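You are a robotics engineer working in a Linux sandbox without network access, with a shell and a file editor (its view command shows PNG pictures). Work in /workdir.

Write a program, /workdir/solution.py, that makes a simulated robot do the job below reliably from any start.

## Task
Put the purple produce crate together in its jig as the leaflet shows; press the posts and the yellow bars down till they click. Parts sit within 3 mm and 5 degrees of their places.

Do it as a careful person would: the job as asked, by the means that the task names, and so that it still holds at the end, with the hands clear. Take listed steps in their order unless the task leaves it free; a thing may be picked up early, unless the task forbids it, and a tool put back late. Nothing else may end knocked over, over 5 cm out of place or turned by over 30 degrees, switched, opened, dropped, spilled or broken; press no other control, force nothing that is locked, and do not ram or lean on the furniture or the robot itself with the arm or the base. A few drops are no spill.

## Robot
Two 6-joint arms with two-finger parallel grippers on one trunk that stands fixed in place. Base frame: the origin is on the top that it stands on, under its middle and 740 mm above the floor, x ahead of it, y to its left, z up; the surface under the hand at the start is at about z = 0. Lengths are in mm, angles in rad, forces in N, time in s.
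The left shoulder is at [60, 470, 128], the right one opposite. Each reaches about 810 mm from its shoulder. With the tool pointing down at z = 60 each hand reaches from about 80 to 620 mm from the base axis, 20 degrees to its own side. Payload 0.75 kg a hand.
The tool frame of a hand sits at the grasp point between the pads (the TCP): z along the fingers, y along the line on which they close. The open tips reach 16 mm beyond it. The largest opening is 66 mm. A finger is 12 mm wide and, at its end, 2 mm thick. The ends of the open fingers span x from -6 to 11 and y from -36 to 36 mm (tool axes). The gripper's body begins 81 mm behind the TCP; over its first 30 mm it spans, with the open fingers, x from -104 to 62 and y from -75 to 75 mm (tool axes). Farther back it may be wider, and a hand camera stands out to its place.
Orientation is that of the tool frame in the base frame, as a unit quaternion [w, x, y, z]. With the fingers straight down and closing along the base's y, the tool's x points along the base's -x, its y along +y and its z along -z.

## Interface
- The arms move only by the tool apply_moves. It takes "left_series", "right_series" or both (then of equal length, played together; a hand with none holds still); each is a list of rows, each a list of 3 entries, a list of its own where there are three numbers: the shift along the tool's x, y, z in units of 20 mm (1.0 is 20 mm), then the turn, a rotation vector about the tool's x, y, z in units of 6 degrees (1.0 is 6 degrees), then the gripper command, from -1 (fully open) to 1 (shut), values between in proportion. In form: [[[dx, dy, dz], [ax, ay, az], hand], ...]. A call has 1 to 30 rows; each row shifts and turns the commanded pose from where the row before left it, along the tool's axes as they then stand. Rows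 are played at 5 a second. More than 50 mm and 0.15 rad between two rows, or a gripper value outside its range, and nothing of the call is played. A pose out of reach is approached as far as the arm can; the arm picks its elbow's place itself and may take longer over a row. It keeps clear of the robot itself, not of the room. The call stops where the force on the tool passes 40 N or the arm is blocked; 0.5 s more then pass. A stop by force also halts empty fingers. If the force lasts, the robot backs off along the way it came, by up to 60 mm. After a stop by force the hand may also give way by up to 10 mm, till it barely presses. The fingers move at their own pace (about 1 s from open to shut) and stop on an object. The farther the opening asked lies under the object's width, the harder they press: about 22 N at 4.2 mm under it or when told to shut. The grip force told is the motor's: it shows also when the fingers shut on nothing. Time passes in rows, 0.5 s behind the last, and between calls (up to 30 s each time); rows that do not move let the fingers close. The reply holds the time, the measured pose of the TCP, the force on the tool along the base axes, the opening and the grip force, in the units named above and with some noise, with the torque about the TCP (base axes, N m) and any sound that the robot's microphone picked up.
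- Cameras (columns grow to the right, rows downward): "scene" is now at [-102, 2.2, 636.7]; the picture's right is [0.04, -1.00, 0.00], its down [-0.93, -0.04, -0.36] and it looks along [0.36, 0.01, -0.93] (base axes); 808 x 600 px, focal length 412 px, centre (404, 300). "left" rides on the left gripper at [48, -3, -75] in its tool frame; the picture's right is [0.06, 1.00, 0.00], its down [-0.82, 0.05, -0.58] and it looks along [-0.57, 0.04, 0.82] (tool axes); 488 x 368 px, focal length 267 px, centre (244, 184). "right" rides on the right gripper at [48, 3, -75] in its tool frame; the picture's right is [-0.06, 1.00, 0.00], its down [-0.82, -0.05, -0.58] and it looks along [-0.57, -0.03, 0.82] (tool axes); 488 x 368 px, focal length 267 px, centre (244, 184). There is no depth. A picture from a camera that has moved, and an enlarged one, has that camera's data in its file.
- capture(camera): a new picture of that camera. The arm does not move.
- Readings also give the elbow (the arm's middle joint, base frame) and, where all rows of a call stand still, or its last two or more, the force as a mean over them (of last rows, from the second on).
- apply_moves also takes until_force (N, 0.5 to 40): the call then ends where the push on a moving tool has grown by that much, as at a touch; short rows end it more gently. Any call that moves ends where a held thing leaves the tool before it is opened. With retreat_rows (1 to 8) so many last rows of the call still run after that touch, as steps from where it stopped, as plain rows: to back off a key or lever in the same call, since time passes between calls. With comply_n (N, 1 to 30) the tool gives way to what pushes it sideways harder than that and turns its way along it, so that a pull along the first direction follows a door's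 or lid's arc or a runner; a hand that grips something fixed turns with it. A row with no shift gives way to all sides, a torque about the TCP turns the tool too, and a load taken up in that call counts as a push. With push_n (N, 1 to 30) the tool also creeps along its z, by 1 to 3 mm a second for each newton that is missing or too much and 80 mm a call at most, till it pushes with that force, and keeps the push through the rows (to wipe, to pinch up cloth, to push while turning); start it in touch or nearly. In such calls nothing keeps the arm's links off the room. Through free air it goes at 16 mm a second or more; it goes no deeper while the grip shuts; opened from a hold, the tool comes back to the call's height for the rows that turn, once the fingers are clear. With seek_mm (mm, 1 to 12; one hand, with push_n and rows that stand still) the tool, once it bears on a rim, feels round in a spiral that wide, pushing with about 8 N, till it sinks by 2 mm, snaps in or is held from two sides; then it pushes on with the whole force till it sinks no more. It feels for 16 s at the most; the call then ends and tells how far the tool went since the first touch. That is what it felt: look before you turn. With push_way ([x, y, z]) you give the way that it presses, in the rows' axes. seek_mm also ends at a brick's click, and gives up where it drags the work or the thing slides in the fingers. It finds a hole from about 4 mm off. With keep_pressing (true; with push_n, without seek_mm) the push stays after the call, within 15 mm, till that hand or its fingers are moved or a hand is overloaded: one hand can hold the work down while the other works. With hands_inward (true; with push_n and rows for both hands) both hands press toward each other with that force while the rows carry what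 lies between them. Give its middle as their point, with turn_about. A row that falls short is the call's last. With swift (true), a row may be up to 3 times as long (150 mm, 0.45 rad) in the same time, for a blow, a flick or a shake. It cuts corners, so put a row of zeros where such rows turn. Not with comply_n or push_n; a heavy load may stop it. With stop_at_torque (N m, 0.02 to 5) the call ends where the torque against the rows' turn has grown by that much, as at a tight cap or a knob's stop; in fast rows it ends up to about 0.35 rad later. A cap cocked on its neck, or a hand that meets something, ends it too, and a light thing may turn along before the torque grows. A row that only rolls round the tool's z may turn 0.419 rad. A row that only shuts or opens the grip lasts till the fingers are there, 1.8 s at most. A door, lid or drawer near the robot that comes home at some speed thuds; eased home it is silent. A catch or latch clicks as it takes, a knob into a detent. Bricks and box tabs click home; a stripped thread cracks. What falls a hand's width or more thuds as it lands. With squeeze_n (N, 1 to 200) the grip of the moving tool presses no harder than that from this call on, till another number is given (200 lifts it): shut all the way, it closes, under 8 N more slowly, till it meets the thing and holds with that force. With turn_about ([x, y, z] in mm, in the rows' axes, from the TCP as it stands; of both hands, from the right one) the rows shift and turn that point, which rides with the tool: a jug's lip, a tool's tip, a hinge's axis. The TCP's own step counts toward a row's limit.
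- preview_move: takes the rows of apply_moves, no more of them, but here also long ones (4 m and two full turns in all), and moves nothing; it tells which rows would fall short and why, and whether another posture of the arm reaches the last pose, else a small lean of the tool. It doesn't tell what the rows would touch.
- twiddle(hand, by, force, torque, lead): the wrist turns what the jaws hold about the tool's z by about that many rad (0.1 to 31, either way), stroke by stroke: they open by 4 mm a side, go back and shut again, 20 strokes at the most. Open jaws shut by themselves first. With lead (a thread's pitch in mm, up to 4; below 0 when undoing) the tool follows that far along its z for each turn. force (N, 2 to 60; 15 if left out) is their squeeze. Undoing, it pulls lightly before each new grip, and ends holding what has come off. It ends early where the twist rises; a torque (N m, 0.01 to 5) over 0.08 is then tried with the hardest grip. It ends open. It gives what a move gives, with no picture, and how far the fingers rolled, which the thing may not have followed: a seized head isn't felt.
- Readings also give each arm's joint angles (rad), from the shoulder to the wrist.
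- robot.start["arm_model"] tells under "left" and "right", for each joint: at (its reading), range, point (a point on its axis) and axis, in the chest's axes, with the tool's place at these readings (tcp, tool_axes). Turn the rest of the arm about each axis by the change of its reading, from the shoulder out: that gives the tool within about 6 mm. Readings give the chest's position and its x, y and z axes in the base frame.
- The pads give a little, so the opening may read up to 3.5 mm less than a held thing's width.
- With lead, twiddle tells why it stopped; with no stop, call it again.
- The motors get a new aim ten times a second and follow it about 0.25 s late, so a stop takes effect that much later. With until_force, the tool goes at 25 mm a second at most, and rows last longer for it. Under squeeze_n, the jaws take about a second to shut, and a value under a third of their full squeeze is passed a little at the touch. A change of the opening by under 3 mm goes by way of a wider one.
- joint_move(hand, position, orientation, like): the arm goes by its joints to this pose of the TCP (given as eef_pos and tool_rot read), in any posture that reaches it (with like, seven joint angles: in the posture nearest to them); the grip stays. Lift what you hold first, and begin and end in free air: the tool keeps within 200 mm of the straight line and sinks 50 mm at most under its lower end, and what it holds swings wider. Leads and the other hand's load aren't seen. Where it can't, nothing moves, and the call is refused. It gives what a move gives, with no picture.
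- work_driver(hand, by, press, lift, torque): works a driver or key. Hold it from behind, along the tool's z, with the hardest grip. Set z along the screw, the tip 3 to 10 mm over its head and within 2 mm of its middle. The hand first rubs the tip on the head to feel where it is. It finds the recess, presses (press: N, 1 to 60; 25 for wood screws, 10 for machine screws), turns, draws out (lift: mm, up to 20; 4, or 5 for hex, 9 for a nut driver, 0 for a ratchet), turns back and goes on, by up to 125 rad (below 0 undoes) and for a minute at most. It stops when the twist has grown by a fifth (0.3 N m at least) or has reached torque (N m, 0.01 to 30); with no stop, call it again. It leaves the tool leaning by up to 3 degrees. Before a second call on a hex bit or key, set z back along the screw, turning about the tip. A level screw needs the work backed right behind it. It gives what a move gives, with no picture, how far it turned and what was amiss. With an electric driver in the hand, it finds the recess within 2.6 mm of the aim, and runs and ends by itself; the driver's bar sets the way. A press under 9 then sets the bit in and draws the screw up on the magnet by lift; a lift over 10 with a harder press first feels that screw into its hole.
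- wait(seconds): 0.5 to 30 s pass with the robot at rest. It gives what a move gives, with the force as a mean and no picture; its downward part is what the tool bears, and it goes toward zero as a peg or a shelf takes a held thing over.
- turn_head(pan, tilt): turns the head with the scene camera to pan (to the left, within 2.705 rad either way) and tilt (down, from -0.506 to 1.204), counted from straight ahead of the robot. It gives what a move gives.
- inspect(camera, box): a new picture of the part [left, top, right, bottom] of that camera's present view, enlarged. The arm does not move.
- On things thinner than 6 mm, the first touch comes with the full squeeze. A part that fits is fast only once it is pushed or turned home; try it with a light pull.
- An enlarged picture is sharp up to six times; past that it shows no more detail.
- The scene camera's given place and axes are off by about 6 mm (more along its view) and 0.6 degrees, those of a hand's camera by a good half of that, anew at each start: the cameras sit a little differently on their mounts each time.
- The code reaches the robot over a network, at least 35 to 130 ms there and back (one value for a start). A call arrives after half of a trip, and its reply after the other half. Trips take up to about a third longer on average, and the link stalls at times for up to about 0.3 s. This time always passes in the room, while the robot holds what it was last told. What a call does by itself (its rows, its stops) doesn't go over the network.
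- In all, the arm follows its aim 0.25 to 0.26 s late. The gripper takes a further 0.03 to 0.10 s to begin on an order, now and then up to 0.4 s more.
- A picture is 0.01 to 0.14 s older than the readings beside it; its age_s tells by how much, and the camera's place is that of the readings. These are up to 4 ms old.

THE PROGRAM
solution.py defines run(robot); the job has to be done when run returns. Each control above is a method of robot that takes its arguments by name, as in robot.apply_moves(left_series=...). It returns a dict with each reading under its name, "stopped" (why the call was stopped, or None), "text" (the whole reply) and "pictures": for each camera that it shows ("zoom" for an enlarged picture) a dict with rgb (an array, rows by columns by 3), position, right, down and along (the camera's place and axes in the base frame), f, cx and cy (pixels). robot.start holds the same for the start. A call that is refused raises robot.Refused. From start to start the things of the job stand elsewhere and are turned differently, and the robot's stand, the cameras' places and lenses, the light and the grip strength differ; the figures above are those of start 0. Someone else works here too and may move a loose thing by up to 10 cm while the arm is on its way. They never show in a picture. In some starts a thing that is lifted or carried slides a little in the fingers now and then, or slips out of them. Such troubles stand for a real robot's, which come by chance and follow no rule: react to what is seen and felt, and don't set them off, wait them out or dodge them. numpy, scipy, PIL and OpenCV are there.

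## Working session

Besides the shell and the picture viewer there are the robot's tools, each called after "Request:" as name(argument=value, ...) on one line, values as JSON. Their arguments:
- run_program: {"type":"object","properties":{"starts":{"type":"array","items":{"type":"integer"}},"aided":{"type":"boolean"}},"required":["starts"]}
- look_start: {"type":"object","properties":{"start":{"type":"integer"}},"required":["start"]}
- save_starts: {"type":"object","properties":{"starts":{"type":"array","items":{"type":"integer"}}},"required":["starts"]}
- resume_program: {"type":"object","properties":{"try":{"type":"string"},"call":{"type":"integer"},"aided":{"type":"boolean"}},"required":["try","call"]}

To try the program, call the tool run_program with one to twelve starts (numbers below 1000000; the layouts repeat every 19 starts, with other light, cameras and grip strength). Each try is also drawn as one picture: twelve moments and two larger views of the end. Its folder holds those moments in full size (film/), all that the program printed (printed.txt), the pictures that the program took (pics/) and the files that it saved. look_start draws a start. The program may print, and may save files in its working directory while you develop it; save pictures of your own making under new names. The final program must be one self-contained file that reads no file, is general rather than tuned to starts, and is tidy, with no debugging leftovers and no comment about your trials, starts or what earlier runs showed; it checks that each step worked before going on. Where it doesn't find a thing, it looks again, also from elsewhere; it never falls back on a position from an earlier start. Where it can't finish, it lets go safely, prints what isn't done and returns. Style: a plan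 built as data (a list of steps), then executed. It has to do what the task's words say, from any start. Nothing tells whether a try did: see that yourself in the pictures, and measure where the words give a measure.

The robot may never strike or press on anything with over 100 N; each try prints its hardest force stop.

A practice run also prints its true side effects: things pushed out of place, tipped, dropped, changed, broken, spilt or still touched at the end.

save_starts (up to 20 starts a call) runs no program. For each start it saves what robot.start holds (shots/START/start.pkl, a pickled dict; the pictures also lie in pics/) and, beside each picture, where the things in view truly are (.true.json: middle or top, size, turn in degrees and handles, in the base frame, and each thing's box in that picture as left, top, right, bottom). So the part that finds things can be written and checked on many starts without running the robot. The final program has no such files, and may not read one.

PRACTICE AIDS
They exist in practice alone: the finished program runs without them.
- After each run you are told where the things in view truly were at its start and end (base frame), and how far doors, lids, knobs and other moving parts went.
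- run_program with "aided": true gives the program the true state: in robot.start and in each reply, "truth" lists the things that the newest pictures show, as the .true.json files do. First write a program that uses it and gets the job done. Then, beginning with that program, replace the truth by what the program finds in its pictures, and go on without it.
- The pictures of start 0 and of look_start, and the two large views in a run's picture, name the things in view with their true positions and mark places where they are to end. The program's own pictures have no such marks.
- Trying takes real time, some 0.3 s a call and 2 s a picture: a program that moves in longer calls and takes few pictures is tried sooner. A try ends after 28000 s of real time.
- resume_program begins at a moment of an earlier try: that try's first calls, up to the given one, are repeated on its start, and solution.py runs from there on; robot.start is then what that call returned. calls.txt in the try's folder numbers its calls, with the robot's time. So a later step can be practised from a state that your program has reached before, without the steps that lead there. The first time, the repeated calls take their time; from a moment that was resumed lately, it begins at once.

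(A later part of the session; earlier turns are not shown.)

```bash
cd /workdir; cat src/c_fit.py src/d_arm.py
```

```text
# ---------------------------------------------------------------- pictures

class View:
    """A picture with its lens; `told` is the camera's pose as the robot reads it."""

    def __init__(self, picture):
        self.rgb = np.asarray(picture["rgb"])
        self.f = float(picture["f"])
        self.centre = np.array([picture["cx"], picture["cy"]], float) - 0.5
        axes = np.column_stack([picture["right"], picture["down"], picture["along"]])
        self.told = pose(picture["position"], Rotation.from_matrix(axes).as_matrix())
        self.size = np.array(self.rgb.shape[1::-1])
        self.tone = cv2.GaussianBlur(np.sqrt(self.rgb.astype(np.float32) + 8) * 16, (0, 0), 0.7)

    def pixels(self, points):
        """Pixels of points that are given in the camera's frame."""
        return points[..., :2] / np.maximum(points[..., 2:], 1.0) * self.f + self.centre

    def rays(self, pixels):
        flat = (np.asarray(pixels, float) - self.centre) / self.f
        return np.concatenate([flat, np.ones_like(flat[..., :1])], -1)

    def on_level(self, camera, pixels, z):
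        """Where the rays of these pixels meet the level z."""
        way = self.rays(pixels) @ camera[:3, :3].T
        return camera[:3, 3] + way * ((z - camera[2, 3]) / way[..., 2:])

    def inside(self, pixels, margin=0):
        return np.all((pixels >= margin) & (pixels <= self.size - 1 - margin), -1)


def sample(image, pixels):
    flat = pixels.reshape(len(pixels), -1, 2).astype(np.float32)
    values = cv2.remap(image, flat, None, cv2.INTER_LINEAR, borderMode=cv2.BORDER_REPLICATE)
    return values.reshape(pixels.shape[:-1] + image.shape[2:])


def entry(eye, ways, boxes, grow=0.0):
    """At how many times its length each ray enters one of the boxes (rows of low and high corner)."""
    ways = np.float32(np.where(np.abs(ways) < 1e-9, 1e-9, ways).T.copy()[:, None])
    a = np.float32(boxes[:, 0] - grow - eye).T[..., None] / ways
    b = np.float32(boxes[:, 1] + grow - eye).T[..., None] / ways
    enter, leave = np.minimum(a, b).max(0), np.maximum(a, b).min(0)
    return np.where((enter < leave) & (leave > 0), enter, 1e4).min(0)


def blocked(eye, points, boxes, grow=0.0):
    return entry(eye, points - eye, boxes, grow) < 1


class Sight:
    """One shape in one picture.  `camera` and `body` name poses; `cover` lists
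    (shape, pose name) of what may stand in front of it."""

    def __init__(self, view, camera, shape, body, cover=(), weight=1.0, solid=True):
        self.view, self.camera, self.shape, self.body = view, camera, shape, body
        self.cover, self.weight, self.solid = cover, weight, solid

    def choose(self, poses):
        """Picks the points of the shape's edges that the camera can see."""
        seen = inv(poses[self.camera]) @ poses[self.body]
        eye = inv(seen)[:3, 3]
        scale = self.view.f / max(np.linalg.norm(eye), 60.0)
        points, ways, darks = self.shape.edge_points(eye, np.clip(11 / scale, 1.5, 8.0))
        local = carry(seen, points)
        keep = self.view.inside(self.view.pixels(local), 5) & (local[:, 2] > 15)
        keep &= np.linalg.norm(np.cross(ways, points - eye), axis=1) > 0.2 * np.linalg.norm(points - eye, axis=1)
        if self.solid:
            keep &= ~blocked(eye, points, self.shape.boxes, -0.45)
        for shape, name in self.cover:
            into = inv(poses[name]) @ poses[self.body]
            keep &= ~blocked(carry(into, eye), carry(into, points), shape.boxes, shape.halo)
        self.points, self.ways, self.darks = points[keep], ways[keep], darks[keep]
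        self.runs = np.eye(3)[np.abs(self.ways).argmax(1)]  # the axis along which each point's edge runs

    def project(self, poses):
        seen = inv(poses[self.camera]) @ poses[self.body]
        local = carry(seen, self.points)
        at = self.view.pixels(local)
        along = self.view.pixels(carry(seen, self.points + 0.1 * self.ways)) - at
        along /= np.linalg.norm(along, axis=1, keepdims=True) + 1e-12
        return seen, local, at, along, along[:, ::-1] * [1, -1]

    def search(self, poses, reach):
        """Finds the steps in tone across each edge point, within `reach` pixels."""
        self.choose(poses)
        if not len(self.points):
            return
        seen, _, at, along, across = self.project(poses)
        darker = np.sum((self.view.pixels(carry(seen, self.points + 0.1 * self.darks)) - at) * across, 1)
        steps = np.arange(-int(reach) - 3, int(reach) + 4)
        grid = (at[:, None, None] + across[:, None, None] * steps[:, None, None]
                + along[:, None, None] * np.array([-3.0, -1.5, 0, 1.5, 3.0])[:, None])
        profile = sample(self.view.tone, grid).mean(2)
        slope = (profile[:, 2:] - profile[:, :-2]) / 2
        grey = slope @ np.array([0.3, 0.5, 0.2], np.float32)
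        strength = np.sqrt(grey ** 2 + 0.5 * ((slope - grey[..., None]) ** 2).mean(2))
        strength *= darker[:, None] * grey <= 0
        left, mid, right = strength[:, :-2], strength[:, 1:-1], strength[:, 2:]
        near = cv2.dilate(strength.astype(np.float32), np.ones((1, 7), np.uint8))[:, 1:-1]
        peak = (mid > left) & (mid >= right) & (mid > 0.45 * near)
        where = steps[2:-2] + 0.5 * (left - right) / np.minimum(left - 2 * mid + right, -1e-6) * peak
        self.trust = peak * np.clip((mid - 0.7) / 3.0, 0, 1)
        self.found = where + np.sum(at * across, 1)[:, None]
        self.across = across

    def misses(self, poses, width):
        """How far each point lies from its edge in pixels, and what that is worth."""
        seen, local, at, _, _ = self.project(poses)
        gaps = self.found - np.sum(at * self.across, 1)[:, None]
        worth = self.trust / (1 + (gaps / width) ** 2) ** 2
        best = worth.argmax(1)
        index = np.arange(len(best))
        return seen, local, gaps[index, best], worth[index, best]

    def equations(self, poses, width):
        seen, local, gap, worth = self.misses(poses, width)
        depth = local[:, 2:]
        pull = np.column_stack([self.across, -np.sum(self.across * local[:, :2], 1) / depth[:, 0]]) * self.view.f / depth
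        own = pull @ seen[:3, :3]
        slopes = {self.camera: -np.hstack([pull, np.cross(local, pull)]),
                  self.body: np.hstack([own, np.cross(self.points, own)])}
        return slopes, gap, worth * self.weight / (2 * max(width, 1.0)) ** 2

    def tally(self, poses):
        """For the edges along each axis: how many points the picture bears out, and how many are in view."""
        self.search(poses, 4)
        worth = self.misses(poses, 1.5)[3] if len(self.points) else np.zeros(0)
        return np.array([worth @ self.runs, self.runs.sum(0)])

    def match(self, poses):
        return matches([self], poses)[self.body]


def fair_shares(counts):
    """Weights by which a few short edges across count as much as many long ones along."""
    return np.minimum(counts, 30) / np.maximum(counts, 1)


def matches(sights, poses, fair=True):
    """For each thing, the share of its visible edges that the pictures bear out."""
    sums, shares = {}, {}
    for sight in sights:
        sums[sight.body] = sums.get(sight.body, 0) + sight.tally(poses)
    for name, (good, counts) in sums.items():
        weights = fair_shares(counts) if fair else np.ones(3)
        shares[name] = good @ weights / max(counts @ weights, 10)
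    return shares


def spread(mm, degrees):
    """Inverse variances of a pose that is known to within so much."""
    sigma = np.r_[np.broadcast_to(mm, 3), np.broadcast_to(degrees, 3) * DEG]
    return np.diag(1 / sigma ** 2)


RIGID = spread(0.01, 0.001)


def adjoint(a):
    axes, p = a[:3, :3], a[:3, 3]
    cross = np.array([[0, -p[2], p[1]], [p[2], 0, -p[0]], [-p[1], p[0], 0]])
    return np.block([[axes, cross @ axes], [np.zeros((3, 3)), axes]])


def fit(poses, free, sights, ties=(), reaches=(12, 6, 3)):
    """Moves the free poses until the shapes' edges lie on those of the pictures.

    A tie (a, b, expected, weights) says that pose b, seen from pose a (None for
    the base), is about `expected`.  Returns the poses and their covariance."""
    poses = dict(poses)
    slot = {name: slice(6 * i, 6 * i + 6) for i, name in enumerate(free)}
    count = 6 * len(free)
    for reach in reaches:
        for sight in sights:
            sight.search(poses, reach)
        for width in (0.7, 0.5, 0.35, 0.3):
            normal, pull = np.eye(count) * 1e-6, np.zeros(count)
            for sight in sights:
                if len(sight.points):
                    slopes, gap, worth = sight.equations(poses, max(width * reach, 0.8))
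                    rows = np.zeros((len(gap), count))
                    for name in slopes.keys() & slot.keys():
                        rows[:, slot[name]] = slopes[name]
                    normal += rows.T @ (rows * worth[:, None])
                    pull += rows.T @ (gap * worth)
            for a, b, expected, weights in ties:
                now = poses[b] if a is None else inv(poses[a]) @ poses[b]
                rows = np.zeros((6, count))
                if b in slot:
                    rows[:, slot[b]] = np.eye(6)
                if a in slot:
                    rows[:, slot[a]] = -adjoint(inv(now))
                normal += rows.T @ weights @ rows
                pull += rows.T @ weights @ offset(now, expected)
            step = np.linalg.solve(normal, pull)
            for name in free:
                poses[name] = nudge(poses[name], step[slot[name]])
    return poses, np.linalg.inv(normal)


@lru_cache(4)
def edge_maps(view, blur):
    """For each of eight directions, how near each pixel is to an edge across it."""
    dx, dy = (cv2.Sobel(view.tone, cv2.CV_32F, a, 1 - a, scale=0.125) for a in (1, 0))
    maps = []
    for angle in np.arange(8) * np.pi / 8:
        c, s = np.float32(np.cos(angle)), np.float32(np.sin(angle))
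        across, along = np.abs(dx * c + dy * s).max(2), np.abs(dy * c - dx * s).max(2)
        edge = np.clip((across - 1.5 * along - 0.7) / 4, 0, 1)
        wide = cv2.dilate(edge, np.ones((int(blur) | 1,) * 2, np.uint8))
        maps.append(cv2.GaussianBlur(wide, (0, 0), blur / 2) - 0.6 * cv2.GaussianBlur(wide, (0, 0), 3 * blur))
    return np.array(maps)


def hunt(sights, poses, name, trials, blur=3.0, keep=4):
    """The best few of many trial values of one pose, judged by the edges."""
    trials = np.array(trials)
    scores = np.zeros(len(trials))
    for sight in sights:
        sight.choose(poses)
        if not len(sight.points):
            continue
        maps = edge_maps(sight.view, blur)
        thin = np.concatenate([index[::1 + len(index) // 100] for index in map(np.flatnonzero, sight.runs.T)])
        points, ways, shares = sight.points[thin], sight.ways[thin], sight.runs[thin] @ fair_shares(sight.runs[thin].sum(0))
        if name == sight.camera:
            seen = np.linalg.inv(trials) @ poses[sight.body]
        else:
            seen = inv(poses[sight.camera]) @ trials
        for part in np.array_split(np.arange(len(trials)), 1 + len(trials) // 1000):
            axes = seen[part, :3, :3].transpose(0, 2, 1)
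            local = points @ axes + seen[part, None, :3, 3]
            at = sight.view.pixels(local)
            along = sight.view.pixels(local + 0.1 * ways @ axes) - at
            bins = np.round(np.arctan2(along[..., 0], -along[..., 1]) * 8 / np.pi).astype(int) % 8
            x, y = np.clip(np.round(at), 0, sight.view.size - 1).astype(int).transpose(2, 0, 1)
            scores[part] += (maps[bins, y, x] * sight.view.inside(at)) @ shares
    best = []
    for index in np.argsort(-scores)[:300]:
        if all(np.linalg.norm(offset(b, trials[index]) * [1, 1, 1, 200, 200, 200]) > 7 for b in best):
            best.append(trials[index])
            if len(best) == keep:
                break
    return best


def around(centre, *spans):
    """Poses on a grid about a pose; each span is (axis 0 to 5, half width, step)."""
    grids = np.meshgrid(*[np.arange(-round(w / s), round(w / s) + 1) * s for _, w, s in spans])
    steps = np.zeros((grids[0].size, 6))
    for (axis, _, _), grid in zip(spans, grids):
        steps[:, axis] = grid.ravel()
    return centre @ moves(steps)


def colour_mask(view, colour):
    hue, saturation, value = cv2.split(cv2.cvtColor(cv2.GaussianBlur(view.rgb, (0, 0), 1.0), cv2.COLOR_RGB2HSV))
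    return {"purple": (hue > 122) & (hue < 150) & (saturation > 70) & (value > 20),
            "yellow": (hue > 18) & (hue < 34) & (saturation > 130) & (value > 70),
            "wood": (hue > 6) & (hue < 20) & (saturation > 85) & (value > 40),
            "black": (saturation < 110) & (value < 85)}[colour].astype(np.uint8)


def blobs(view, camera, colour, z, least, gap=5):
    """The patches of a colour, as points on the level z; the largest first.
    Those within `gap` pixels of each other count as one."""
    mask = cv2.morphologyEx(colour_mask(view, colour), cv2.MORPH_OPEN, np.ones((2, 2), np.uint8))
    count, labels = cv2.connectedComponents(cv2.dilate(mask, np.ones((gap, gap), np.uint8)))
    labels *= mask
    found = []
    for label in range(1, count):
        points = view.on_level(camera, np.argwhere(labels == label)[:, ::-1], z)
        area = np.sum((np.linalg.norm(points - camera[:3, 3], axis=1) / view.f) ** 2)
        if area > least and np.abs(points[:, :2].mean(0) - (200, 0)).max() < 600:
            found.append((area, points))
    return [points for _, points in sorted(found, key=lambda item: -item[0])]


def coloured(view, camera, trials, points, colour):
    """For each trial pose, the share of these points of the thing that show the colour."""
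    mask = cv2.GaussianBlur(colour_mask(view, colour).astype(np.float32), (0, 0), 1.5)
    seen = (inv(camera) @ trials).astype(np.float32)
    shares = []
    for part in np.array_split(seen, 1 + len(seen) // 4000):
        at = view.pixels(np.float32(points) @ part[:, :3, :3].transpose(0, 2, 1) + part[:, None, :3, 3])
        shares.append((sample(mask, at) * view.inside(at)).mean(1))
    return np.concatenate(shares)


def joined(sights, poses, name):
    """One shape, in the frame of the pose `name`, of all the edge points that these sights see."""
    edges = []
    for sight in sights:
        sight.choose(poses)
        into = inv(poses[name]) @ poses[sight.body]
        edges += [edge(*carry(into, (p - 0.2 * w, p + 0.2 * w))) for p, w in zip(sight.points, sight.ways)]
    return Shape(edges)


def distinct(trials, landmarks, count):
    """The first few trials whose landmarks, in any order, differ by some millimetres."""
    kept = []
    for trial in trials:
        marks = landmarks(trial)
        if all(np.linalg.norm(marks[:, None] - old, axis=2).min(1).max() > 8 for _, old in kept):
            kept.append((trial, marks))
            if len(kept) == count:
                break
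    return [trial for trial, _ in kept]



class Clue:
    """What a picture tells of where a stray part of some colour can be.
< truncated lines 317-433 >
...)[0]
            angles += step * min(1.0, 0.4 / np.abs(step).max())
        return None


class Trouble(Exception):
    """A step that did not work out."""


class Arm:
    """One arm.  Poses are true poses of the tool, as far as the pictures have
    shown them; `command` alone is in the robot's own terms."""

    SLACK = np.array([0.012, 0.026, 0.028, 0.006, 0.016, 0.016])  # spans the joints' friction, rad

    def __init__(self, robot, side, both):
        self.robot, self.side, self.sign, self.both = robot, side, 1 if side == "left" else -1, both
        start = robot.start
        self.chain = Chain(start["arm_model"][side], pose(start["chest position"], np.array(start["chest axes"]).T))
        self.heard = ""
        self.note(start)
        self.command, self.adrift, self.grip = self.read, True, -1.0
        self.mount = inv(self.read @ shift(x=2.7)) @ View(start["pictures"][side]).told
        self.load, self.hold = None, np.eye(4)  # the part in the fingers and its pose there
        # Errors of the joints' zeros, of the tool's place on the wrist and of the shoulder's place.
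        self.errors = np.eye(18)[6] * 2.7
        self.doubt = np.diag(np.r_[np.array([1.5, 1.5, 1.5, 3, 3, 3]) * DEG, 2, 2, 3, [0.4 * DEG] * 3,
                                   5, 5, 1, 0.1 * DEG, 0.1 * DEG, 0.6 * DEG] ** 2)
        self.local = np.eye(4)
        self.trim = np.zeros((2, 6))  # what this arm's joints add to the usual lag, falling and rising

    # -- what the readings and the pictures say

    def note(self, reply):
        w, x, y, z = reply[self.side + "_tool_rot"]
        self.read = pose(reply[self.side + "_eef_pos"], Rotation.from_quat([x, y, z, w]).as_matrix())
        joints = np.array(reply[self.side + "_joint angles"])[JOINTS]
        solved = self.chain.solve(self.read, joints)
        self.angles = joints if solved is None or np.abs(solved - joints).max() > 0.05 else solved
        self.opening = reply[self.side + "_opening"]
        self.force = np.array(reply[self.side + "_wrist_force"])
        self.reply = reply

    def model(self, angles, errors):
        return nudge(nudge(np.eye(4), errors[12:]) @ self.chain.forward(angles + errors[:6])[0], errors[6:12])

    def pose_at(self, angles):
        return self.model(angles, self.errors) @ self.local

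    @property
    def other(self):
        return next(arm for arm in self.both.values() if arm is not self)

    @property
    def tool(self):
        return self.pose_at(self.angles)

    def forearm(self):
        points = self.chain.forward(self.angles)[1]
        along = (points[4] - points[2]) / np.linalg.norm(points[4] - points[2])
        across = np.cross(Z, along) / np.linalg.norm(np.cross(Z, along))
        return pose(points[2], np.column_stack([across, np.cross(along, across), along]))

    def lowest(self, tool):
        """How low the hand or its load reaches with the tool at this pose."""
        points = [hand_skin(40)] + ([carry(self.hold, shape_of(self.load).corners())] if self.load else [])
        return carry(tool, np.vstack(points))[:, 2].min()

    def clear(self, tool, height):
        """The pose raised, if need be, till nothing reaches below this height."""
        return shift(z=max(height - self.lowest(tool), 0)) @ tool

    def slopes(self):
        here = self.model(self.angles, self.errors)
        return np.column_stack([offset(here, self.model(self.angles, self.errors + 1e-5 * e)) / 1e-5 for e in np.eye(18)])

    def uncertainty(self):
        slopes = self.slopes()
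        return slopes @ self.doubt @ slopes.T + np.linalg.inv(spread(1.5, 0.5))

    def learn(self, tool, covariance):
        """Takes in where a picture shows the tool to be now."""
        slopes = self.slopes()
        gain = self.doubt @ slopes.T @ np.linalg.inv(self.uncertainty() + covariance)
        self.errors = self.errors + gain @ offset(self.model(self.angles, self.errors), tool)
        self.doubt = self.doubt - gain @ slopes @ self.doubt
        self.local = inv(self.model(self.angles, self.errors)) @ tool

    def angles_for(self, goal, near=None):
        """Motor angles that put the tool at the goal, or None."""
        bare = inv(nudge(np.eye(4), self.errors[12:])) @ goal @ inv(self.local) @ inv(nudge(np.eye(4), self.errors[6:12]))
        angles = self.chain.solve(bare, self.guess(bare) if near is None else near + self.errors[:6])
        if angles is None:
            return None
        angles = angles - self.errors[:6]
        if near is None:
            angles[5] = wrap(angles[5])
        low, high = self.chain.limits.T
        return angles if np.all((angles > low + 0.08) & (angles < high - 0.08)) else None

    def guess(self, goal):
        """A rough posture with the elbow up and the forearm not turned over."""
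        wrist = carry(goal, (0, 0, -200)) - self.chain.points[1]
        angles = np.array([np.arctan2(wrist[1], wrist[0]) * np.sign(self.chain.axes[0, 2]), 0.0, 1.7, 0.0, 1.45, 0.0])
        angles[5] = offset(self.chain.forward(angles)[0], goal)[5] * np.sign(self.chain.axes[5] @ self.chain.tool[:3, 2])
        return angles

    def strain(self, goal):
        """How awkward a pose is for the arm: near 0 if it is easy, infinite if out of reach."""
        angles = self.angles_for(goal)
        if angles is None or angles[4] < 0.2:
            return np.inf
        points = self.chain.forward(angles)[1]
        reach = np.linalg.norm(points[4] - points[1])
        excess = [(reach - 530) / 35, (230 - reach) / 30, (0.7 - angles[4]) / 0.25, (angles[4] - 1.9) / 0.15,
                  (abs(angles[5]) - 2.4) / 0.3, abs(angles[5]) / 8, abs(angles[3]) / 1.2]
        return float(np.sum(np.maximum(excess, 0) ** 2))

    # -- moving

    def lag(self, angles, way):
        """How far each joint's command must lie beyond its aim, for sag and friction, coming this way (-1 to 1)."""
        weight = self.chain.weights(angles)
        sag = -weight * (0, 2.3, 2.4, 13, 12, 0)
        friction = (5.5, 3.7, 2.5, 2, 2.5, 5.5) + 1.05 * np.abs(weight)
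        return (sag + way * friction) / 1000 + (self.trim[0] * (1 - way) + self.trim[1] * (1 + way)) / 2

    def adapt(self, target, way, share):
        """Takes a share of what the joints missed their target by into their lag."""
        self.trim[(way > 0).astype(int), np.arange(6)] += share * np.abs(way) * np.clip(target - self.angles, -0.012, 0.012)
        self.trim = np.clip(self.trim, -0.015, 0.015)

    def take_reply(self, reply):
        """Any stop makes the robot take both hands' measured poses as the commanded ones."""
        self.heard += str(reply.get("heard") or "") + " "
        if reply.get("heard") or reply.get("stopped"): note('   said', said(reply))  # DEV
        for arm in self.both.values():
            arm.note(reply)
            if reply["stopped"]:
                arm.command, arm.adrift = arm.read, True
        return reply["stopped"]

    @property
    def latched(self):
        """Whether the part in the fingers was heard to snap in, and not to pop out again."""
        return self.load is not None and self.heard.rfind("snap") > self.heard.rfind("pop")

    def play(self, commands, **options):
        """Sends commanded poses, a row each.  Returns why it stopped, or None."""
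        for first in range(0, len(commands), 30):
            rows = []
            for command in commands[first:first + 30]:
                step = offset(self.command, command)
                rows.append([(step[:3] / 20).tolist(), (step[3:] / (6 * DEG)).tolist(), float(self.grip)])
                self.command = command
            stopped = self.take_reply(self.robot.apply_moves(**{self.side + "_series": rows}, **options))
            if self.load and self.opening < EMPTY:
                raise Trouble(f"{self.load} slipped out of the {self.side} hand")
            if stopped:
                return stopped
        return None

    def anchor(self):
        """Rows are relative; this tells the robot outright what the commanded pose is."""
        lag = self.commanded() - self.angles
        if self.adrift or np.any(lag < self.lag(self.angles, -1) - 0.012) or np.any(lag > self.lag(self.angles, 1) + 0.012):
            note('   anchor', self.side, self.adrift, 1000 * lag)
            command = self.read
            try:
                self.take_reply(self.robot.joint_move(hand=self.side, position=self.reply[self.side + "_eef_pos"],
                                                      orientation=self.reply[self.side + "_tool_rot"],
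                                                      like=self.reply[self.side + "_joint angles"]))
            except self.robot.Refused:
                note('REFUSED anchor')
                return
            self.command, self.adrift = command, False

    def commanded(self):
        angles = self.chain.solve(self.command, self.angles)
        return self.angles if angles is None else angles

    def line(self, start, end, pace):
        """Commands between two postures; the tool goes straight and turns as the joints do."""
        a, b = self.chain.forward(start)[0], self.chain.forward(end)[0]
        count = int(max(np.linalg.norm(b[:3, 3] - a[:3, 3]) / pace, np.abs(end - start).max() / 0.1)) + 1
        while True:
            commands = [a]
            for share in np.arange(1, count + 1) / count:
                turned = self.chain.forward(start + share * (end - start))[0]
                commands.append(pose(a[:3, 3] + share * (b[:3, 3] - a[:3, 3]), turned[:3, :3]))
            if max(np.linalg.norm(offset(p, q)[3:]) for p, q in zip(commands, commands[1:])) < 0.14:
                return commands[1:]
            count += 1 + count // 4

    def go(self, *goals, pace=30.0, high=False):
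        """Through free air to these poses, one after the other; if `high`, rather above them than below."""
        commands, angles = [], self.commanded()
        for goal in goals:
            end = self.angles_for(goal)
            if end is None:
                raise Trouble(f"the {self.side} arm cannot reach {np.round(goal[:3, 3])}")
            end += self.lag(end, np.array([0, -1, -1, 0, 0, 0]) if high else np.clip((end - angles) / 0.03, -1, 1))
            commands += self.line(angles, end, pace)
            before = angles  # DEV
            angles = end
        stopped = self.play(commands)
        if not stopped: laglog(self, 2 * np.sign(angles - before) * (np.abs(angles - before) > 0.06), angles); note('   go', (self.tool - goals[-1])[:3, 3])  # DEV
        if stopped:
            raise Trouble(stopped)

    def travel(self, goal):
        """Across to a pose, turning about the upright so that a load stays level."""
        self.anchor()
        start, end = self.tool, self.angles_for(goal)
        way = []
        if end is not None:
            swing = (end - self.angles)[[0, 5]] @ np.sign(self.chain.axes[[0, 5], 2])
            yaw = swing + wrap(yaw_of(goal @ inv(start)) - swing)
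            rest = rotvec(inv(turn(z=yaw) @ start) @ goal)
            for share in (0.25, 0.5, 0.75):
                axes = (turn(z=yaw * share) @ start @ turn(*rest * share))[:3, :3]
                way.append(self.clear(pose(start[:3, 3] + share * (goal[:3, 3] - start[:3, 3]), axes), CLEAR + 14))
        self.go(*[p for p in way if self.strain(p) < 10], goal, high=True)

    def glide(self, goal, pace=4.0, free=True, strict=True):
        """Straight to a pose nearby, first taking up the friction of the joints that reverse."""
        start, end = self.angles, self.angles_for(goal, self.angles)
        if end is None:
            raise Trouble(f"the {self.side} arm cannot reach {np.round(goal[:3, 3])}")
        way = np.sign(end - start) * (np.abs(end - start) > 0.004)
        first, last = (at + np.where(way, self.lag(at, way), self.commanded() - start) for at in (start, end))
        stopped = self.play([self.chain.forward(first)[0]] + self.line(first, last, pace))
        miss = offset(goal, self.tool); note('   glide', miss[:3], miss[3:] / DEG, way.astype(int), 1000 * (last - self.angles), self.force)  # DEV
        if free and not stopped: laglog(self, way, last)  # DEV
        if stopped and strict:
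            raise Trouble(stopped)
        if free and not stopped:
            self.adapt(end, way, 0.25)

    def settle(self, goal, within=0.5, rounds=5, point=(0, 0, 0)):
        """Brings the tool closely to a pose nearby.  Every joint comes in from
        the side from which it would go on downward, so that friction acts alike each time."""
        target = self.angles_for(goal, self.angles)
        lower = self.angles_for(shift(z=-10) @ goal, self.angles)
        if target is None or lower is None:
            raise Trouble(f"the {self.side} arm cannot reach {np.round(goal[:3, 3])}")
        way = np.where(lower >= target - 0.002, 1, -1)
        lead = way * self.SLACK
        for count in range(rounds):
            if self.latched:
                raise Trouble(f"the {self.side} hand's load is fast")
            aim = target + self.lag(target, way)
            back = self.line(self.commanded(), aim - 1.2 * lead, 15.0)
            stopped = self.play(back + [self.chain.forward(aim - share * lead)[0] for share in (1.2, 0.6, 0.25, 0.08, 0, 0)])
            miss = offset(goal @ shift(*point), self.tool @ shift(*point))
            laglog(self, way, aim); note('   settle', miss[:3], miss[3:] / DEG, way, 1000 * (aim - self.angles), self.force)  # DEV
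            if stopped or np.linalg.norm(miss[:3]) > 9:
                raise Trouble(f"something is in the {self.side} hand's way")
            self.adapt(target, way, (0.55, 0.45, 0.4)[min(count, 2)])
            if np.linalg.norm(miss[:3] * (1, 1, 0.4)) < within and np.linalg.norm(miss[3:]) < within * DEG:
                break

    def relax(self):
        """Takes a push off: the command goes back to where the arm is."""
        self.play(self.line(self.commanded(), self.angles + self.lag(self.angles, 0), 4.0))

    def rise(self, height):
        """Straight up, till the readings show the hand and its load above this height."""
        for _ in range(4):
            lack = height - self.lowest(self.tool)
            if lack < 3:
                return
            self.play([shift(z=z) @ self.command for z in np.linspace(0, lack + 3, int(lack / 15) + 3)[1:]])
        raise Trouble(f"the {self.side} hand does not come up")

    def open_to(self, opening):
        """Sets the opening that the fingers take during the next move."""
        self.grip = max(1 - opening / 33, -1.0)

    def fingers(self, opening):
        self.open_to(opening)
        self.play([self.command])

    def park(self):
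        """Out of the way, with the hand's camera watching the crate from the side."""
        goal = shift(265, 400 * self.sign, 270) @ turn(z=-self.sign * np.pi / 2) @ DOWN @ turn(y=-30 * DEG)
        if np.linalg.norm(offset(goal, self.tool) * (1, 1, 1, 200, 200, 200)) > 25:
            self.travel(goal)
```

```bash
cd /workdir; sed -n 312,384p src/c_fit.py; sed -n 1,50p src/d_arm.py
```

```text
class Clue:
    """What a picture tells of where a stray part of some colour can be.

    `things` lists the shape, pose and colour of all that is known to be there;
    `before` is a picture from the same place, taken before the part strayed."""

    def __init__(self, view, camera, colour, things, before=None):
        self.view, self.camera = view, camera
        pixels = np.stack(np.meshgrid(*[np.arange(0.5, length, 2) for length in view.size]), -1)
        ways = view.rays(pixels).reshape(-1, 3) @ camera[:3, :3].T
        depths = np.array([entry(carry(inv(place), camera[:3, 3]), ways @ place[:3, :3], shape.boxes, 1.5) for shape, place, _ in things])
        alike = np.array([other == colour for _, _, other in things])[depths.argmin(0)] & (depths.min(0) < 2000)
        self.depth, alike = (cv2.resize(np.float32(values).reshape(pixels.shape[:2]), view.size, interpolation=cv2.INTER_NEAREST)
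                             for values in (depths.min(0), alike))
        alike = cv2.dilate(alike, np.ones((5, 5), np.uint8)) > 0
        if before is None:
            worth = np.where(alike, 0, 0.3 if colour == "black" else 0.6)
        else:
            change = np.clip((np.abs(view.tone - before.tone).max(2) - 5) / 8, -0.3, 1)
            worth = np.where(alike, np.minimum(change, 0.5), change if colour == "black" else 1)
        shown = cv2.morphologyEx(colour_mask(view, colour), cv2.MORPH_CLOSE, np.ones((5, 5), np.uint8))
        self.worth = cv2.GaussianBlur(np.float32(np.where(shown, worth, -1)), (0, 0), 1.2)

    def seeds(self, count, chance):
        """Points over the table, at any likely height, that lie behind promising pixels."""
        pixels = np.argwhere(self.worth > 0.2)[:, ::-1]
        if not len(pixels):
            return np.zeros((0, 3))
        points = self.view.on_level(self.camera, chance.choice(pixels, 8 * count), chance.triangular(0, 10, 140, (8 * count, 1)))
        return points[over_table(points)][:count]

    def scores(self, trials, points, normals):
        """How much of what is promising each trial pose covers, less what it should not cover."""
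        seen = np.float32(inv(self.camera) @ trials)
        axes = seen[:, :3, :3].transpose(0, 2, 1)
        local = points @ axes + seen[:, None, :3, 3]
        area = np.maximum(-np.sum(normals @ axes * local, 2), 0) / np.linalg.norm(local, axis=2)
        at = self.view.pixels(local)
        shown = self.view.inside(at) & (sample(self.depth, at) > local[..., 2] - 8)
        return np.sum(area * np.where(shown, sample(self.worth, at), -0.05), 1)


def over_table(points):
    return (np.abs(points[:, 0] - 220) < 300) & (np.abs(points[:, 1]) < 600)


def fit_outline(clues, shape):
    """Poses at which a shape covers what the clues point to, the best first, by climbing from many random ones."""
    chance, (points, normals) = np.random.default_rng(0), shape.facets()

    def scores(trials):
        lowest = (trials[:, 2, :3] @ points.T).min(1) + trials[:, 2, 3]
        parts = np.array_split(trials, 1 + len(trials) // 3000)
        return (sum(np.concatenate([clue.scores(part, points, normals) for part in parts]) for clue in clues)
                + np.minimum(lowest + 2, 0) / 40 - np.maximum(lowest, 0) / 1500)

    seeds = np.vstack([clue.seeds(2000, chance) for clue in clues])
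    if not len(seeds):
        return []
    flat = Rotation.from_euler("xz", np.column_stack([chance.integers(0, 2, len(seeds)) * np.pi / 2, chance.uniform(0, np.pi, len(seeds))]))
    trials = moves(np.vstack([np.hstack([seeds, turns.as_rotvec()]) for turns in (flat, Rotation.random(len(seeds), random_state=0))]))
    trials = trials[np.argsort(-scores(trials))[:80]]
    for count, size in zip((80, 80, 80, 60, 60, 40, 40, 30, 30, 30, 30, 30), np.geomspace(18, 1.5, 12)):
        steps = chance.normal(size=(count, 50, 6)) * size * np.r_[[1] * 3, [DEG] * 3] * chance.uniform(0.2, 1, (count, 50, 1))
        steps[:, 0] = 0
        young = trials[:count, None] @ moves(steps.reshape(-1, 6)).reshape(count, 50, 4, 4)
        worth = scores(young.reshape(-1, 4, 4)).reshape(count, 50)
        trials = young[np.arange(count), worth.argmax(1)][np.argsort(-worth.max(1))]
    note('outline', np.sort(worth.max(1))[::-5])
    return distinct(trials, lambda trial: carry(trial, shape.corners() - shape.middle()), 5)

# ---------------------------------------------------------------- the arms

DOWN = pose(axes=np.diag([-1.0, 1.0, -1.0]))
JOINTS = [0, 1, 3, 4, 5, 6]
EMPTY = 0.5  # fingers that have shut to less than this hold nothing


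class Chain:
    """The joints of one arm, as the robot describes them."""

    def __init__(self, model, chest):
        self.at = np.array(model["at"])[JOINTS]
        self.limits = np.array(model["range"])[JOINTS]
        self.points = carry(chest, np.array(model["point"])[JOINTS])
        axes = np.array(model["axis"])[JOINTS] @ chest[:3, :3].T
        self.axes = axes / np.linalg.norm(axes, axis=1, keepdims=True)
        self.tool = chest @ pose(model["tcp"], Rotation.from_matrix(np.array(model["tool_axes"]).T).as_matrix())

    def forward(self, angles):
        """The tool's pose, and each joint's point and axis."""
        moved, points, axes = np.eye(4), [], []
        for point, axis, change in zip(self.points, self.axes, angles - self.at):
            points.append(moved[:3, :3] @ point + moved[:3, 3])
            axes.append(moved[:3, :3] @ axis)
            spin = rot(axis * change)
            moved = moved @ pose(point - spin @ point, spin)
        return moved @ self.tool, np.array(points), np.array(axes)

    def jacobian(self, angles):
        """The tool's pose, and its shift and turn (own axes) for each joint."""
        tool, points, axes = self.forward(angles)
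        return tool, np.vstack([(np.cross(axes, tool[:3, 3] - points) @ tool[:3, :3]).T, (axes @ tool[:3, :3]).T])

    def weights(self, angles):
        """The arm's weight about each joint, roughly, in N m."""
        tool, points, axes = self.forward(angles)
        masses = (((points[1] + points[2]) / 2, 0.8, 1), ((points[2] + points[4]) / 2, 0.9, 2), (carry(tool, (-10, 0, -120)), 1.0, 5))
        return np.array([sum(kg * np.cross(Z, at - points[j]) @ axes[j] for at, kg, last in masses if last >= j) / 100 for j in range(6)])

    def solve(self, goal, angles):
        """Joint angles for a pose of the tool, near the given ones, or None."""
        angles = np.array(angles, float)
        for _ in range(40):
            tool, jacobian = self.jacobian(angles)
            miss = offset(tool, goal)
            if np.linalg.norm(miss * [1, 1, 1, 200, 200, 200]) < 0.01:
                return angles
            step = np.linalg.lstsq(jacobian, miss, rcond=None)[0]
            angles += step * min(1.0, 0.4 / np.abs(step).max())
```

```bash
cd /workdir; cat src/e_eyes.py
```

```text
# ---------------------------------------------------------------- looking

FLOOR_PLAY = spread((0.7, 0.7, 0.01), (0.01, 0.01, 0.3))

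# The outcome of a fit: all poses, the covariance of each hand that looked, and how well each thing matches.
Finding = namedtuple("Finding", "poses doubts match")


class Bench:
    """The robot, its cameras and what is known of the things on the table."""

    def __init__(self, robot):
        self.robot = robot
        self.arms = {}
        self.arms.update({side: Arm(robot, side, self.arms) for side in ("left", "right")})
        self.lens = {name: View(picture) for name, picture in robot.start["pictures"].items()}
        self.scene_error = np.eye(4)
        self.poses = {"scene": self.lens["scene"].told}
        self.stocked = set(KIT)  # still in their holders or, the bars, as they were laid out
        self.taken_from = {}  # where each part last rested
        self.placed = {}  # each part of the crate with its pose on the floor
        self.before = None  # the latest picture of the table with all parts accounted for

    def view(self, camera, points=None, margin=8):
        """A new picture, enlarged about these points if any are given."""
        if points is None:
            return View(self.robot.capture(camera=camera)["pictures"][camera])
        lens = self.lens[camera]
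        eye = self.poses["scene"] if camera == "scene" else self.arms[camera].tool @ self.arms[camera].mount
        at = lens.pixels(carry(inv(eye), points))
        low, high = at.min(0) - margin, at.max(0) + margin
        size = lens.size * np.clip(((high - low) / lens.size).max(), 1 / 6, 1)
        low = np.clip((low + high - size) / 2, 0, lens.size - size)
        box = [int(round(v)) for v in np.r_[low, low + size]]
        return View(self.robot.inspect(camera=camera, box=box)["pictures"]["zoom"])

    def close_up(self, name, camera="scene", margin=8):
        return self.view(camera, carry(self.poses[name], shape_of(name).corners()), margin)

    def state(self):
        """All poses, with those of the hands, their cameras and what they hold brought up to date."""
        for side, arm in self.arms.items():
            self.poses[side] = arm.tool
            self.poses[side + " camera"] = arm.tool @ arm.mount
            self.poses[side + " forearm"] = arm.forearm()
            if arm.load:
                self.poses[arm.load] = arm.tool @ arm.hold
        self.poses.update({name: self.poses["floor"] @ place for name, place in self.placed.items()})
        return dict(self.poses)

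    def sight(self, view, camera, name, weight=1.0):
        cover = [(shape_of(other), other) for other in [*KIT, "floor", "block", "stand"] if other != name and other in self.poses]
        for side, arm in self.arms.items():
            cover += [((fingers_shape if side == camera else hand_shape)(arm.opening), side), (FOREARM, side + " forearm")]
        return Sight(view, camera if camera == "scene" else camera + " camera", shape_of(name), name, cover, weight)

    # -- the floor and the hands

    def find_floor(self):
        """Finds the crate's floor, and from it where the scene camera truly is."""
        whole = self.view("scene")
        poses = dict(self.state(), floor=shift(200, 0, FLOOR_TOP))
        sights = [self.sight(whole, "scene", "floor")]
        trials = around(poses["floor"], (0, 100, 4), (1, 120, 4), (5, 16 * DEG, 2 * DEG))
        fits = [fit(dict(poses, floor=t), ["floor"], sights, [(None, "floor", t, spread(8, 1))], (6, 4, 3))[0]
                for t in hunt(sights, poses, "floor", trials)]
        poses = max(fits, key=sights[0].match)
        halves = [carry(poses["floor"], [(x, y, 0) for x in (-110, 110) for y in ys]) for ys in ((-155, 0), (0, 155))]
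        sights = [self.sight(self.view("scene", half), "scene", "floor") for half in halves]
        poses = fit(poses, ["floor"], sights, reaches=(8, 4))[0]
        ties = [(None, "floor", level(poses["floor"], FLOOR_TOP), spread((50, 50, 0.01), (0.001, 0.001, 20))),
                (None, "scene", whole.told, spread(6, 0.6))]
        poses = fit(poses, ["floor", "scene"], sights, ties, (8, 4, 3, 3))[0]
        if min(s.match(poses) for s in sights) < 0.55:
            return False
        self.poses.update(floor=poses["floor"], scene=poses["scene"])
        self.scene_error = inv(whole.told) @ poses["scene"]
        return True

    def find_fingers(self, arm):
        """Finds where the hand's camera sits, from the fingertips in its picture."""
        view = self.view(arm.side, carry(arm.tool, [(0, -45, 20), (0, 45, 20), (15, 0, -10)]))
        sights = [Sight(view, "eye", fingers_shape(arm.opening), "tool", solid=False)]
        poses, ties = dict(tool=np.eye(4), eye=arm.mount), [(None, "eye", arm.mount, spread(4, 0.35))]
        trials = around(arm.mount, (0, 9, 1), (1, 9, 1), (2, 12, 1.5))
        poses = max((fit(dict(poses, eye=t), ["eye"], sights, ties, (12, 8, 4, 3))[0]
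                     for t in hunt(sights, poses, "eye", trials, 5)), key=sights[0].match)
        note('find_fingers', arm.side, sights[0].match(poses), six(inv(arm.mount) @ poses["eye"])); show(sights, poses, 'fingers')
        if sights[0].match(poses) < 0.55:
            return False
        arm.mount = poses["eye"]
        return True

    def find_hand(self, arm, view):
        """Finds the hand from its picture of the crate, knowing little beforehand."""
        eye, poses, doubt = arm.side + " camera", self.state(), arm.uncertainty()
        crate = joined([self.sight(view, arm.side, name) for name in ["floor", *self.placed]], poses, "floor")
        if len(crate.edges) < 40:
            return False
        sights = [Sight(view, eye, crate, "floor", solid=False)]
        wide = np.clip(3 * np.sqrt(np.diag(doubt))[3:], 1.5 * DEG, 10 * DEG)
        step = wide.max() / 12
        wrist = around(arm.tool @ shift(z=-200), (3, wide[0], step), (4, wide[1], step), (5, wide[2], 2 * step))
        ties = [(arm.side, eye, arm.mount, RIGID), (None, arm.side, arm.tool, np.linalg.inv(doubt))]
        fits = [fit({**poses, eye: t, arm.side: t @ inv(arm.mount)}, [arm.side, eye], sights, ties, (10, 6, 4, 3))
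                for t in [poses[eye]] + hunt(sights, poses, eye, wrist @ shift(z=200) @ arm.mount, 5, 3)]
        poses, covariance = max(fits, key=lambda f: sights[0].match(f[0]))
        note('find_hand', arm.side, [sights[0].match(f[0]) for f in fits], six(inv(arm.tool) @ poses[arm.side]))
        if sights[0].match(poses) < 0.5:
            return False
        arm.learn(poses[arm.side], covariance[:6, :6])
        return True

    def crate(self):
        """What there is of the crate, with how far each part may be from where it was."""
        return {"floor": FLOOR_PLAY, **{name: spread(0.3, 0.2) for name in self.placed}}

    def observe(self, things, views, reaches=(12, 6, 4, 3), fair=True):
        """Fits the hands that took these pictures, what they hold and the things named.

        `things` tells for each how well it is known; `views` has a picture by camera."""
        poses, free, ties, names = self.state(), [], [], list(things)
        for arm in (self.arms[side] for side in views if side in self.arms):
            free += [arm.side, arm.side + " camera"]
            ties += [(None, arm.side, arm.tool, np.linalg.inv(arm.uncertainty())), (arm.side, arm.side + " camera", arm.mount, RIGID)]
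            if arm.load:
                names.append(arm.load)
                ties.append((arm.side, arm.load, arm.hold, spread((2, 0.4, 2), (1.5, 3, 1.5))))
        ties += [("floor", name, self.placed[name], known) if name in self.placed else (None, name, poses[name], known)
                 for name, known in things.items()]
        sights = [self.sight(view, camera, name) for camera, view in views.items() for name in names]
        poses, covariance = fit(poses, free + names, sights, ties, reaches)
        doubts = {name: covariance[6 * i:6 * i + 6, 6 * i:6 * i + 6] for i, name in enumerate(free) if name in self.arms}
        global LAST; LAST = sights  # DEV
        return Finding(poses, doubts, matches(sights, poses, fair))

    def accept(self, finding):
        show(LAST, finding.poses, 'ok')  # DEV
        for side, doubt in finding.doubts.items():
            arm = self.arms[side]
            arm.learn(finding.poses[side], doubt)
            if arm.load:
                arm.hold = inv(finding.poses[side]) @ finding.poses[arm.load]
        self.poses.update(finding.poses)

    def search_hold(self, arm, views, poses, swings):
        """Searches for where a part may have slid or swung to in the fingers.  Returns the best hold and its match."""
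        name, tool = arm.load, poses[arm.side]
        sights = [self.sight(view, camera, name) for camera, view in views.items()]
        fall = tool[:3, :3].T @ -Z + 0.1 * Z
        pinch = tool @ shift(z=5) @ turn(y=np.arctan2(fall[0], fall[2]))
        slides = around(shift(z=18), (0, 6, 2), (2, 30, 1.5), (4, 15 * DEG, 1.5 * DEG))
        fits = []
        for swing in swings:
            swung = turn(y=swing * DEG) @ inv(pinch) @ poses[name]
            for start in hunt(sights, {**poses, name: pinch @ swung}, name, pinch @ slides @ swung, 5, 3):
                fits.append(fit({**poses, name: start}, [name], sights, [(None, name, start, spread(2, 2))], (8, 5, 3))[0])
        match, found = max(((matches(sights, found)[name], found) for found in fits), key=lambda item: item[0])
        return inv(tool) @ found[name], match

    # -- the loose parts

    def refine(self, names, view, ties):
        """Fits parts to a picture of the scene camera.  Returns the poses and the matches."""
        sights = [self.sight(view, "scene", name) for name in names]
        poses = fit(self.state(), names, sights, [(None, name, self.poses[name], ties) for name in names], (10, 6, 4, 3))[0]
        return poses, matches(sights, poses)

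    def find_holder(self, holder, names, whole):
        """Finds the block of posts or the stand of walls.  Returns how well each of its parts matches."""
        corners = np.vstack([carry(KIT[name][2], shape_of(name).corners()) for name in names])
        if holder in self.poses:
            view = self.view("scene", carry(self.poses[holder], corners), 14)
            poses, match = self.refine(names, view, spread((1, 1, 0.2), (1, 0.5, 1)))
            note('stock', match)
            if min(match.values()) > 0.6 and all(np.linalg.norm(offset(self.poses[n], poses[n])[:3]) < 3 for n in names):
                self.poses.update({name: poses[name] for name in names})
                return match
        colour, height, reach = ("wood", 15, 36) if holder == "block" else ("purple", 60, 48)
        camera, known = self.poses["scene"], dict(self.poses)
        patches = blobs(whole, camera, colour, height, 700, 29)
        patches.sort(key=lambda p: abs(p[:, 1].mean() - known.get(holder, shift(y=-280 if holder == "block" else 280))[1, 3]))
        inner = {"post": lattice((-9, 9), (-9, 9), (35, 70, 105)), "long wall": lattice(np.linspace(-104, 104, 7), [0], (40, 70, 92)),
                 "short wall": lattice(np.linspace(-64, 64, 5), [0], (40, 70, 92))}
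        points = np.vstack([carry(KIT[name][2], inner[kind_of(name)]) for name in names])
        middle = shift(*-np.mean([KIT[name][2][:2, 3] for name in names], 0)) if holder == "stand" else np.eye(4)
        for patch in patches[:3]:
            centre = shift(*(patch[:, :2].min(0) + patch[:, :2].max(0)) / 2)
            trials = around(centre, (0, reach, 3), (1, reach, 3), (5, np.pi, 3 * DEG)) @ middle
            shares = coloured(whole, camera, trials, points, colour_of(names[0]))
            if holder == "block":
                shares += 0.5 * coloured(whole, camera, trials, lattice((-46, 0, 46), (-46, 0, 46), [12]), "wood")
            else:
                beyond = [carry(KIT[name][2], (end * (shape_of(name).boxes[0, 1, 0] + 6), 0, 90)) for name in names for end in (1, -1)]
                shares -= 0.3 * coloured(whole, camera, trials, beyond, "purple")
                shares += 0.1 * coloured(whole, camera, trials, lattice((-50, 0, 50), (-78, -44, 0, 44, 78), [30]), "wood")
            best = trials[np.argsort(-shares)[:1500]]
            view = self.view("scene", carry(best[0], corners), 14)
            starts = distinct(best, lambda t: np.vstack([(t @ KIT[name][2])[:3, 3] for name in names]), 4)
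            results = [self.fit_holder(holder, names, start, lean, view)
                       for start in starts for lean in ((0,) if holder == "block" else (3.3 * DEG, -3.3 * DEG))]
            poses, match = max(results, key=lambda result: sum(result[1].values()))
            note('find_holder', holder, [np.mean(list(r[1].values())) for r in results], match, six(poses[holder]))
            self.poses = dict(known)
            if np.mean(list(match.values())) > 0.5:
                self.poses.update({name: poses[name] for name in [holder, *names]})
                return match
        return {names[0]: 0.0}

    def fit_holder(self, holder, names, start, lean, view):
        places = {name: KIT[name][2] @ shift(z=11) @ turn(x=lean) @ shift(z=-11) for name in names}
        self.poses.update({name: start @ place for name, place in places.items()}, **{holder: start})
        poses = self.state()
        sights = [self.sight(view, "scene", name) for name in names]
        whole = Sight(view, "scene", joined(sights, poses, holder), holder, solid=False)
        start = hunt([whole], poses, holder, around(start, (0, 7 if holder == "block" else 14, 1), (1, 7, 1), (5, 6 * DEG, DEG)), 4, 1)[0]
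        poses.update({name: start @ place for name, place in places.items()}, **{holder: start})
        ties = [(None, holder, start, spread((10, 10, 0.2), (0.05, 0.05, 10)))]
        poses = fit(poses, [holder, *names], sights, ties + [(holder, n, places[n], spread(0.2, 0.2)) for n in names], (8, 5))[0]
        slack = spread((1, 1, 0.2), (1, 1, 2)) if holder == "block" else spread((6, 1, 0.2), (1.5, 0.2, 0.5))
        poses = fit(poses, [holder, *names], sights, ties + [(holder, n, places[n], slack) for n in names], (6, 4, 3))[0]
        return poses, matches(sights, poses)

    def find_bars(self, names, whole):
        """Finds the bars that lie on the table, and returns how well each matches."""
        match = dict.fromkeys(names, 0.0)
        for name in names:
            self.poses.pop(name, None)
        for patch in blobs(whole, self.poses["scene"], "yellow", BAR_THICKNESS, 2500):
            (x, y), (a, b), angle = cv2.minAreaRect(np.float32(patch[:, :2]))
            name = next((name for name in names if name not in self.poses), None)
            if name and 140 < max(a, b) < 205 and min(a, b) < 50:
                self.poses[name] = shift(x, y) @ turn(z=(angle + 90 * (b > a)) * DEG)
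                view = self.close_up(name)
                self.poses[name] = hunt([self.sight(view, "scene", name)], self.state(), name,
                                        around(self.poses[name], (0, 20, 1), (1, 6, 1), (5, 3 * DEG, 0.5 * DEG)), 5, 1)[0]
                poses, found = self.refine([name], view, spread((5, 5, 0.05), (0.05, 0.05, 5)))
                note('find_bar', found[name], six(poses[name]))
                del self.poses[name]
                if found[name] > 0.5:
                    self.poses[name], match[name] = poses[name], found[name]
        return match

    def take_stock(self, holder):
        """Finds the parts that should be in a holder (None for the bars); one that is not there counts as lost."""
        names, whole = [name for name in KIT if name in self.stocked and KIT[name][1] == holder], self.view("scene")
        if names:
            for name, match in (self.find_holder(holder, names, whole) if holder else self.find_bars(names, whole)).items():
                if match < 0.35:
                    note('NOT IN STOCK', name, match)
                    self.stocked.discard(name)
                    self.poses.pop(name, None)
        if all(name in self.poses for name in KIT):
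            self.before = whole

    def clue(self, camera, colour):
        view, poses = self.view(camera), self.state()
        things = [(shape_of(name), poses[name], colour_of(name)) for name in [*KIT, "floor", "block", "stand"] if name in poses]
        things += [((fingers_shape if side == camera else hand_shape)(arm.opening), arm.tool, "black") for side, arm in self.arms.items()]
        if camera == "scene":
            return Clue(view, poses["scene"], colour, things, self.before)
        self.find_hand(self.arms[camera], view)
        return Clue(view, self.state()[camera + " camera"], colour, things)

    def fit_stray(self, name, starts):
        """Tries these poses of a part against close pictures of all three cameras, and takes the best if it will do."""
        self.poses[name] = starts[0]
        views = {camera: self.close_up(name, camera, 20) for camera in self.lens}
        sights = [self.sight(view, camera, name) for camera, view in views.items()]
        poses, results = self.state(), []
        for start in starts:
            start = hunt(sights, {**poses, name: start}, name, around(start, (0, 9, 1.5), (1, 9, 1.5), (2, 9, 1.5)), 7, 1)[0]
            found = fit({**poses, name: start}, [name], sights, [(None, name, start, spread(8, 8))], (16, 12, 8, 5, 3))[0]
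            results.append((matches(sights, found)[name], found[name]))
        match, self.poses[name] = max(results, key=lambda result: result[0])
        note('fit_stray', name, [r[0] for r in results], match, six(self.poses[name] @ shift(*shape_of(name).middle()))); show(sights, self.state(), 'stray')
        if match < 0.45:
            del self.poses[name]
        return name in self.poses

    def find_stray(self, name, clues):
        """Finds a part however it lies: where the clues point, or else back where it was taken from."""
        shape = shape_of(name)
        flips = [turn(x=k * np.pi / 2) @ shift(*-shape.middle()) for k in range(0, 4, 1 if kind_of(name) == "bar" else 2)]
        outlines = fit_outline(clues, shape)
        for o in outlines: note('  ', six(o))  # DEV
        while outlines:
            near = [np.linalg.norm(outline[:3, 3] - outlines[0][:3, 3]) < 60 for outline in outlines]
            if self.fit_stray(name, [outline @ flip for outline, close in zip(outlines, near) if close for flip in flips]):
                return True
            outlines = [outline for outline, close in zip(outlines, near) if not close]
        return name in self.taken_from and self.fit_stray(name, [self.taken_from[name]])

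    def find_loose(self, name):
        """Finds a part that has been put down, dropped or moved; if need be the hands go and look from above."""
        if name in self.poses:
            poses, match = self.refine([name], self.close_up(name), spread((3, 3, 0.1), (0.1, 0.1, 5)) if lean_of(self.poses[name]) < 2 * DEG else spread(1, 1))
            note('rested', name, match, six(inv(self.poses[name]) @ poses[name]))
            if match[name] > 0.55:
                self.poses[name] = poses[name]
                return True
            self.taken_from[name] = self.poses.pop(name)
        for arm in self.arms.values():
            arm.fingers(66)
        clues = {camera: self.clue(camera, colour_of(name)) for camera in self.lens}
        found = self.find_stray(name, clues.values())
        for x, y, yaw in ((200, 60, 90), (60, 260, 45), (260, 330, 90)):
            for arm in self.arms.values():
                if not found:
                    arm.travel(shift(x, y * arm.sign, 250) @ turn(z=-arm.sign * yaw * DEG) @ DOWN @ turn(y=15 * DEG))
                    found = self.find_stray(name, [*clues.values(), self.clue(arm.side, colour_of(name))])
                    arm.park()
        return found

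    def locate(self, kind):
        """The parts of this kind that can be taken next, freshly found.  One that has strayed comes first."""
        names = [name for name in KIT if kind_of(name) == kind and name not in self.placed]
        if self.stocked.issuperset(names):
            self.take_stock(KIT[names[0]][1])
        for name in sorted(set(names) - self.stocked, key=lambda name: (name in self.poses, name)):
            if self.find_loose(name):
                return [name]
        names = [name for name in names if name in self.stocked and name in self.poses]
        if not names:
            raise Trouble(f"no {kind} is to be seen")
        return names
```

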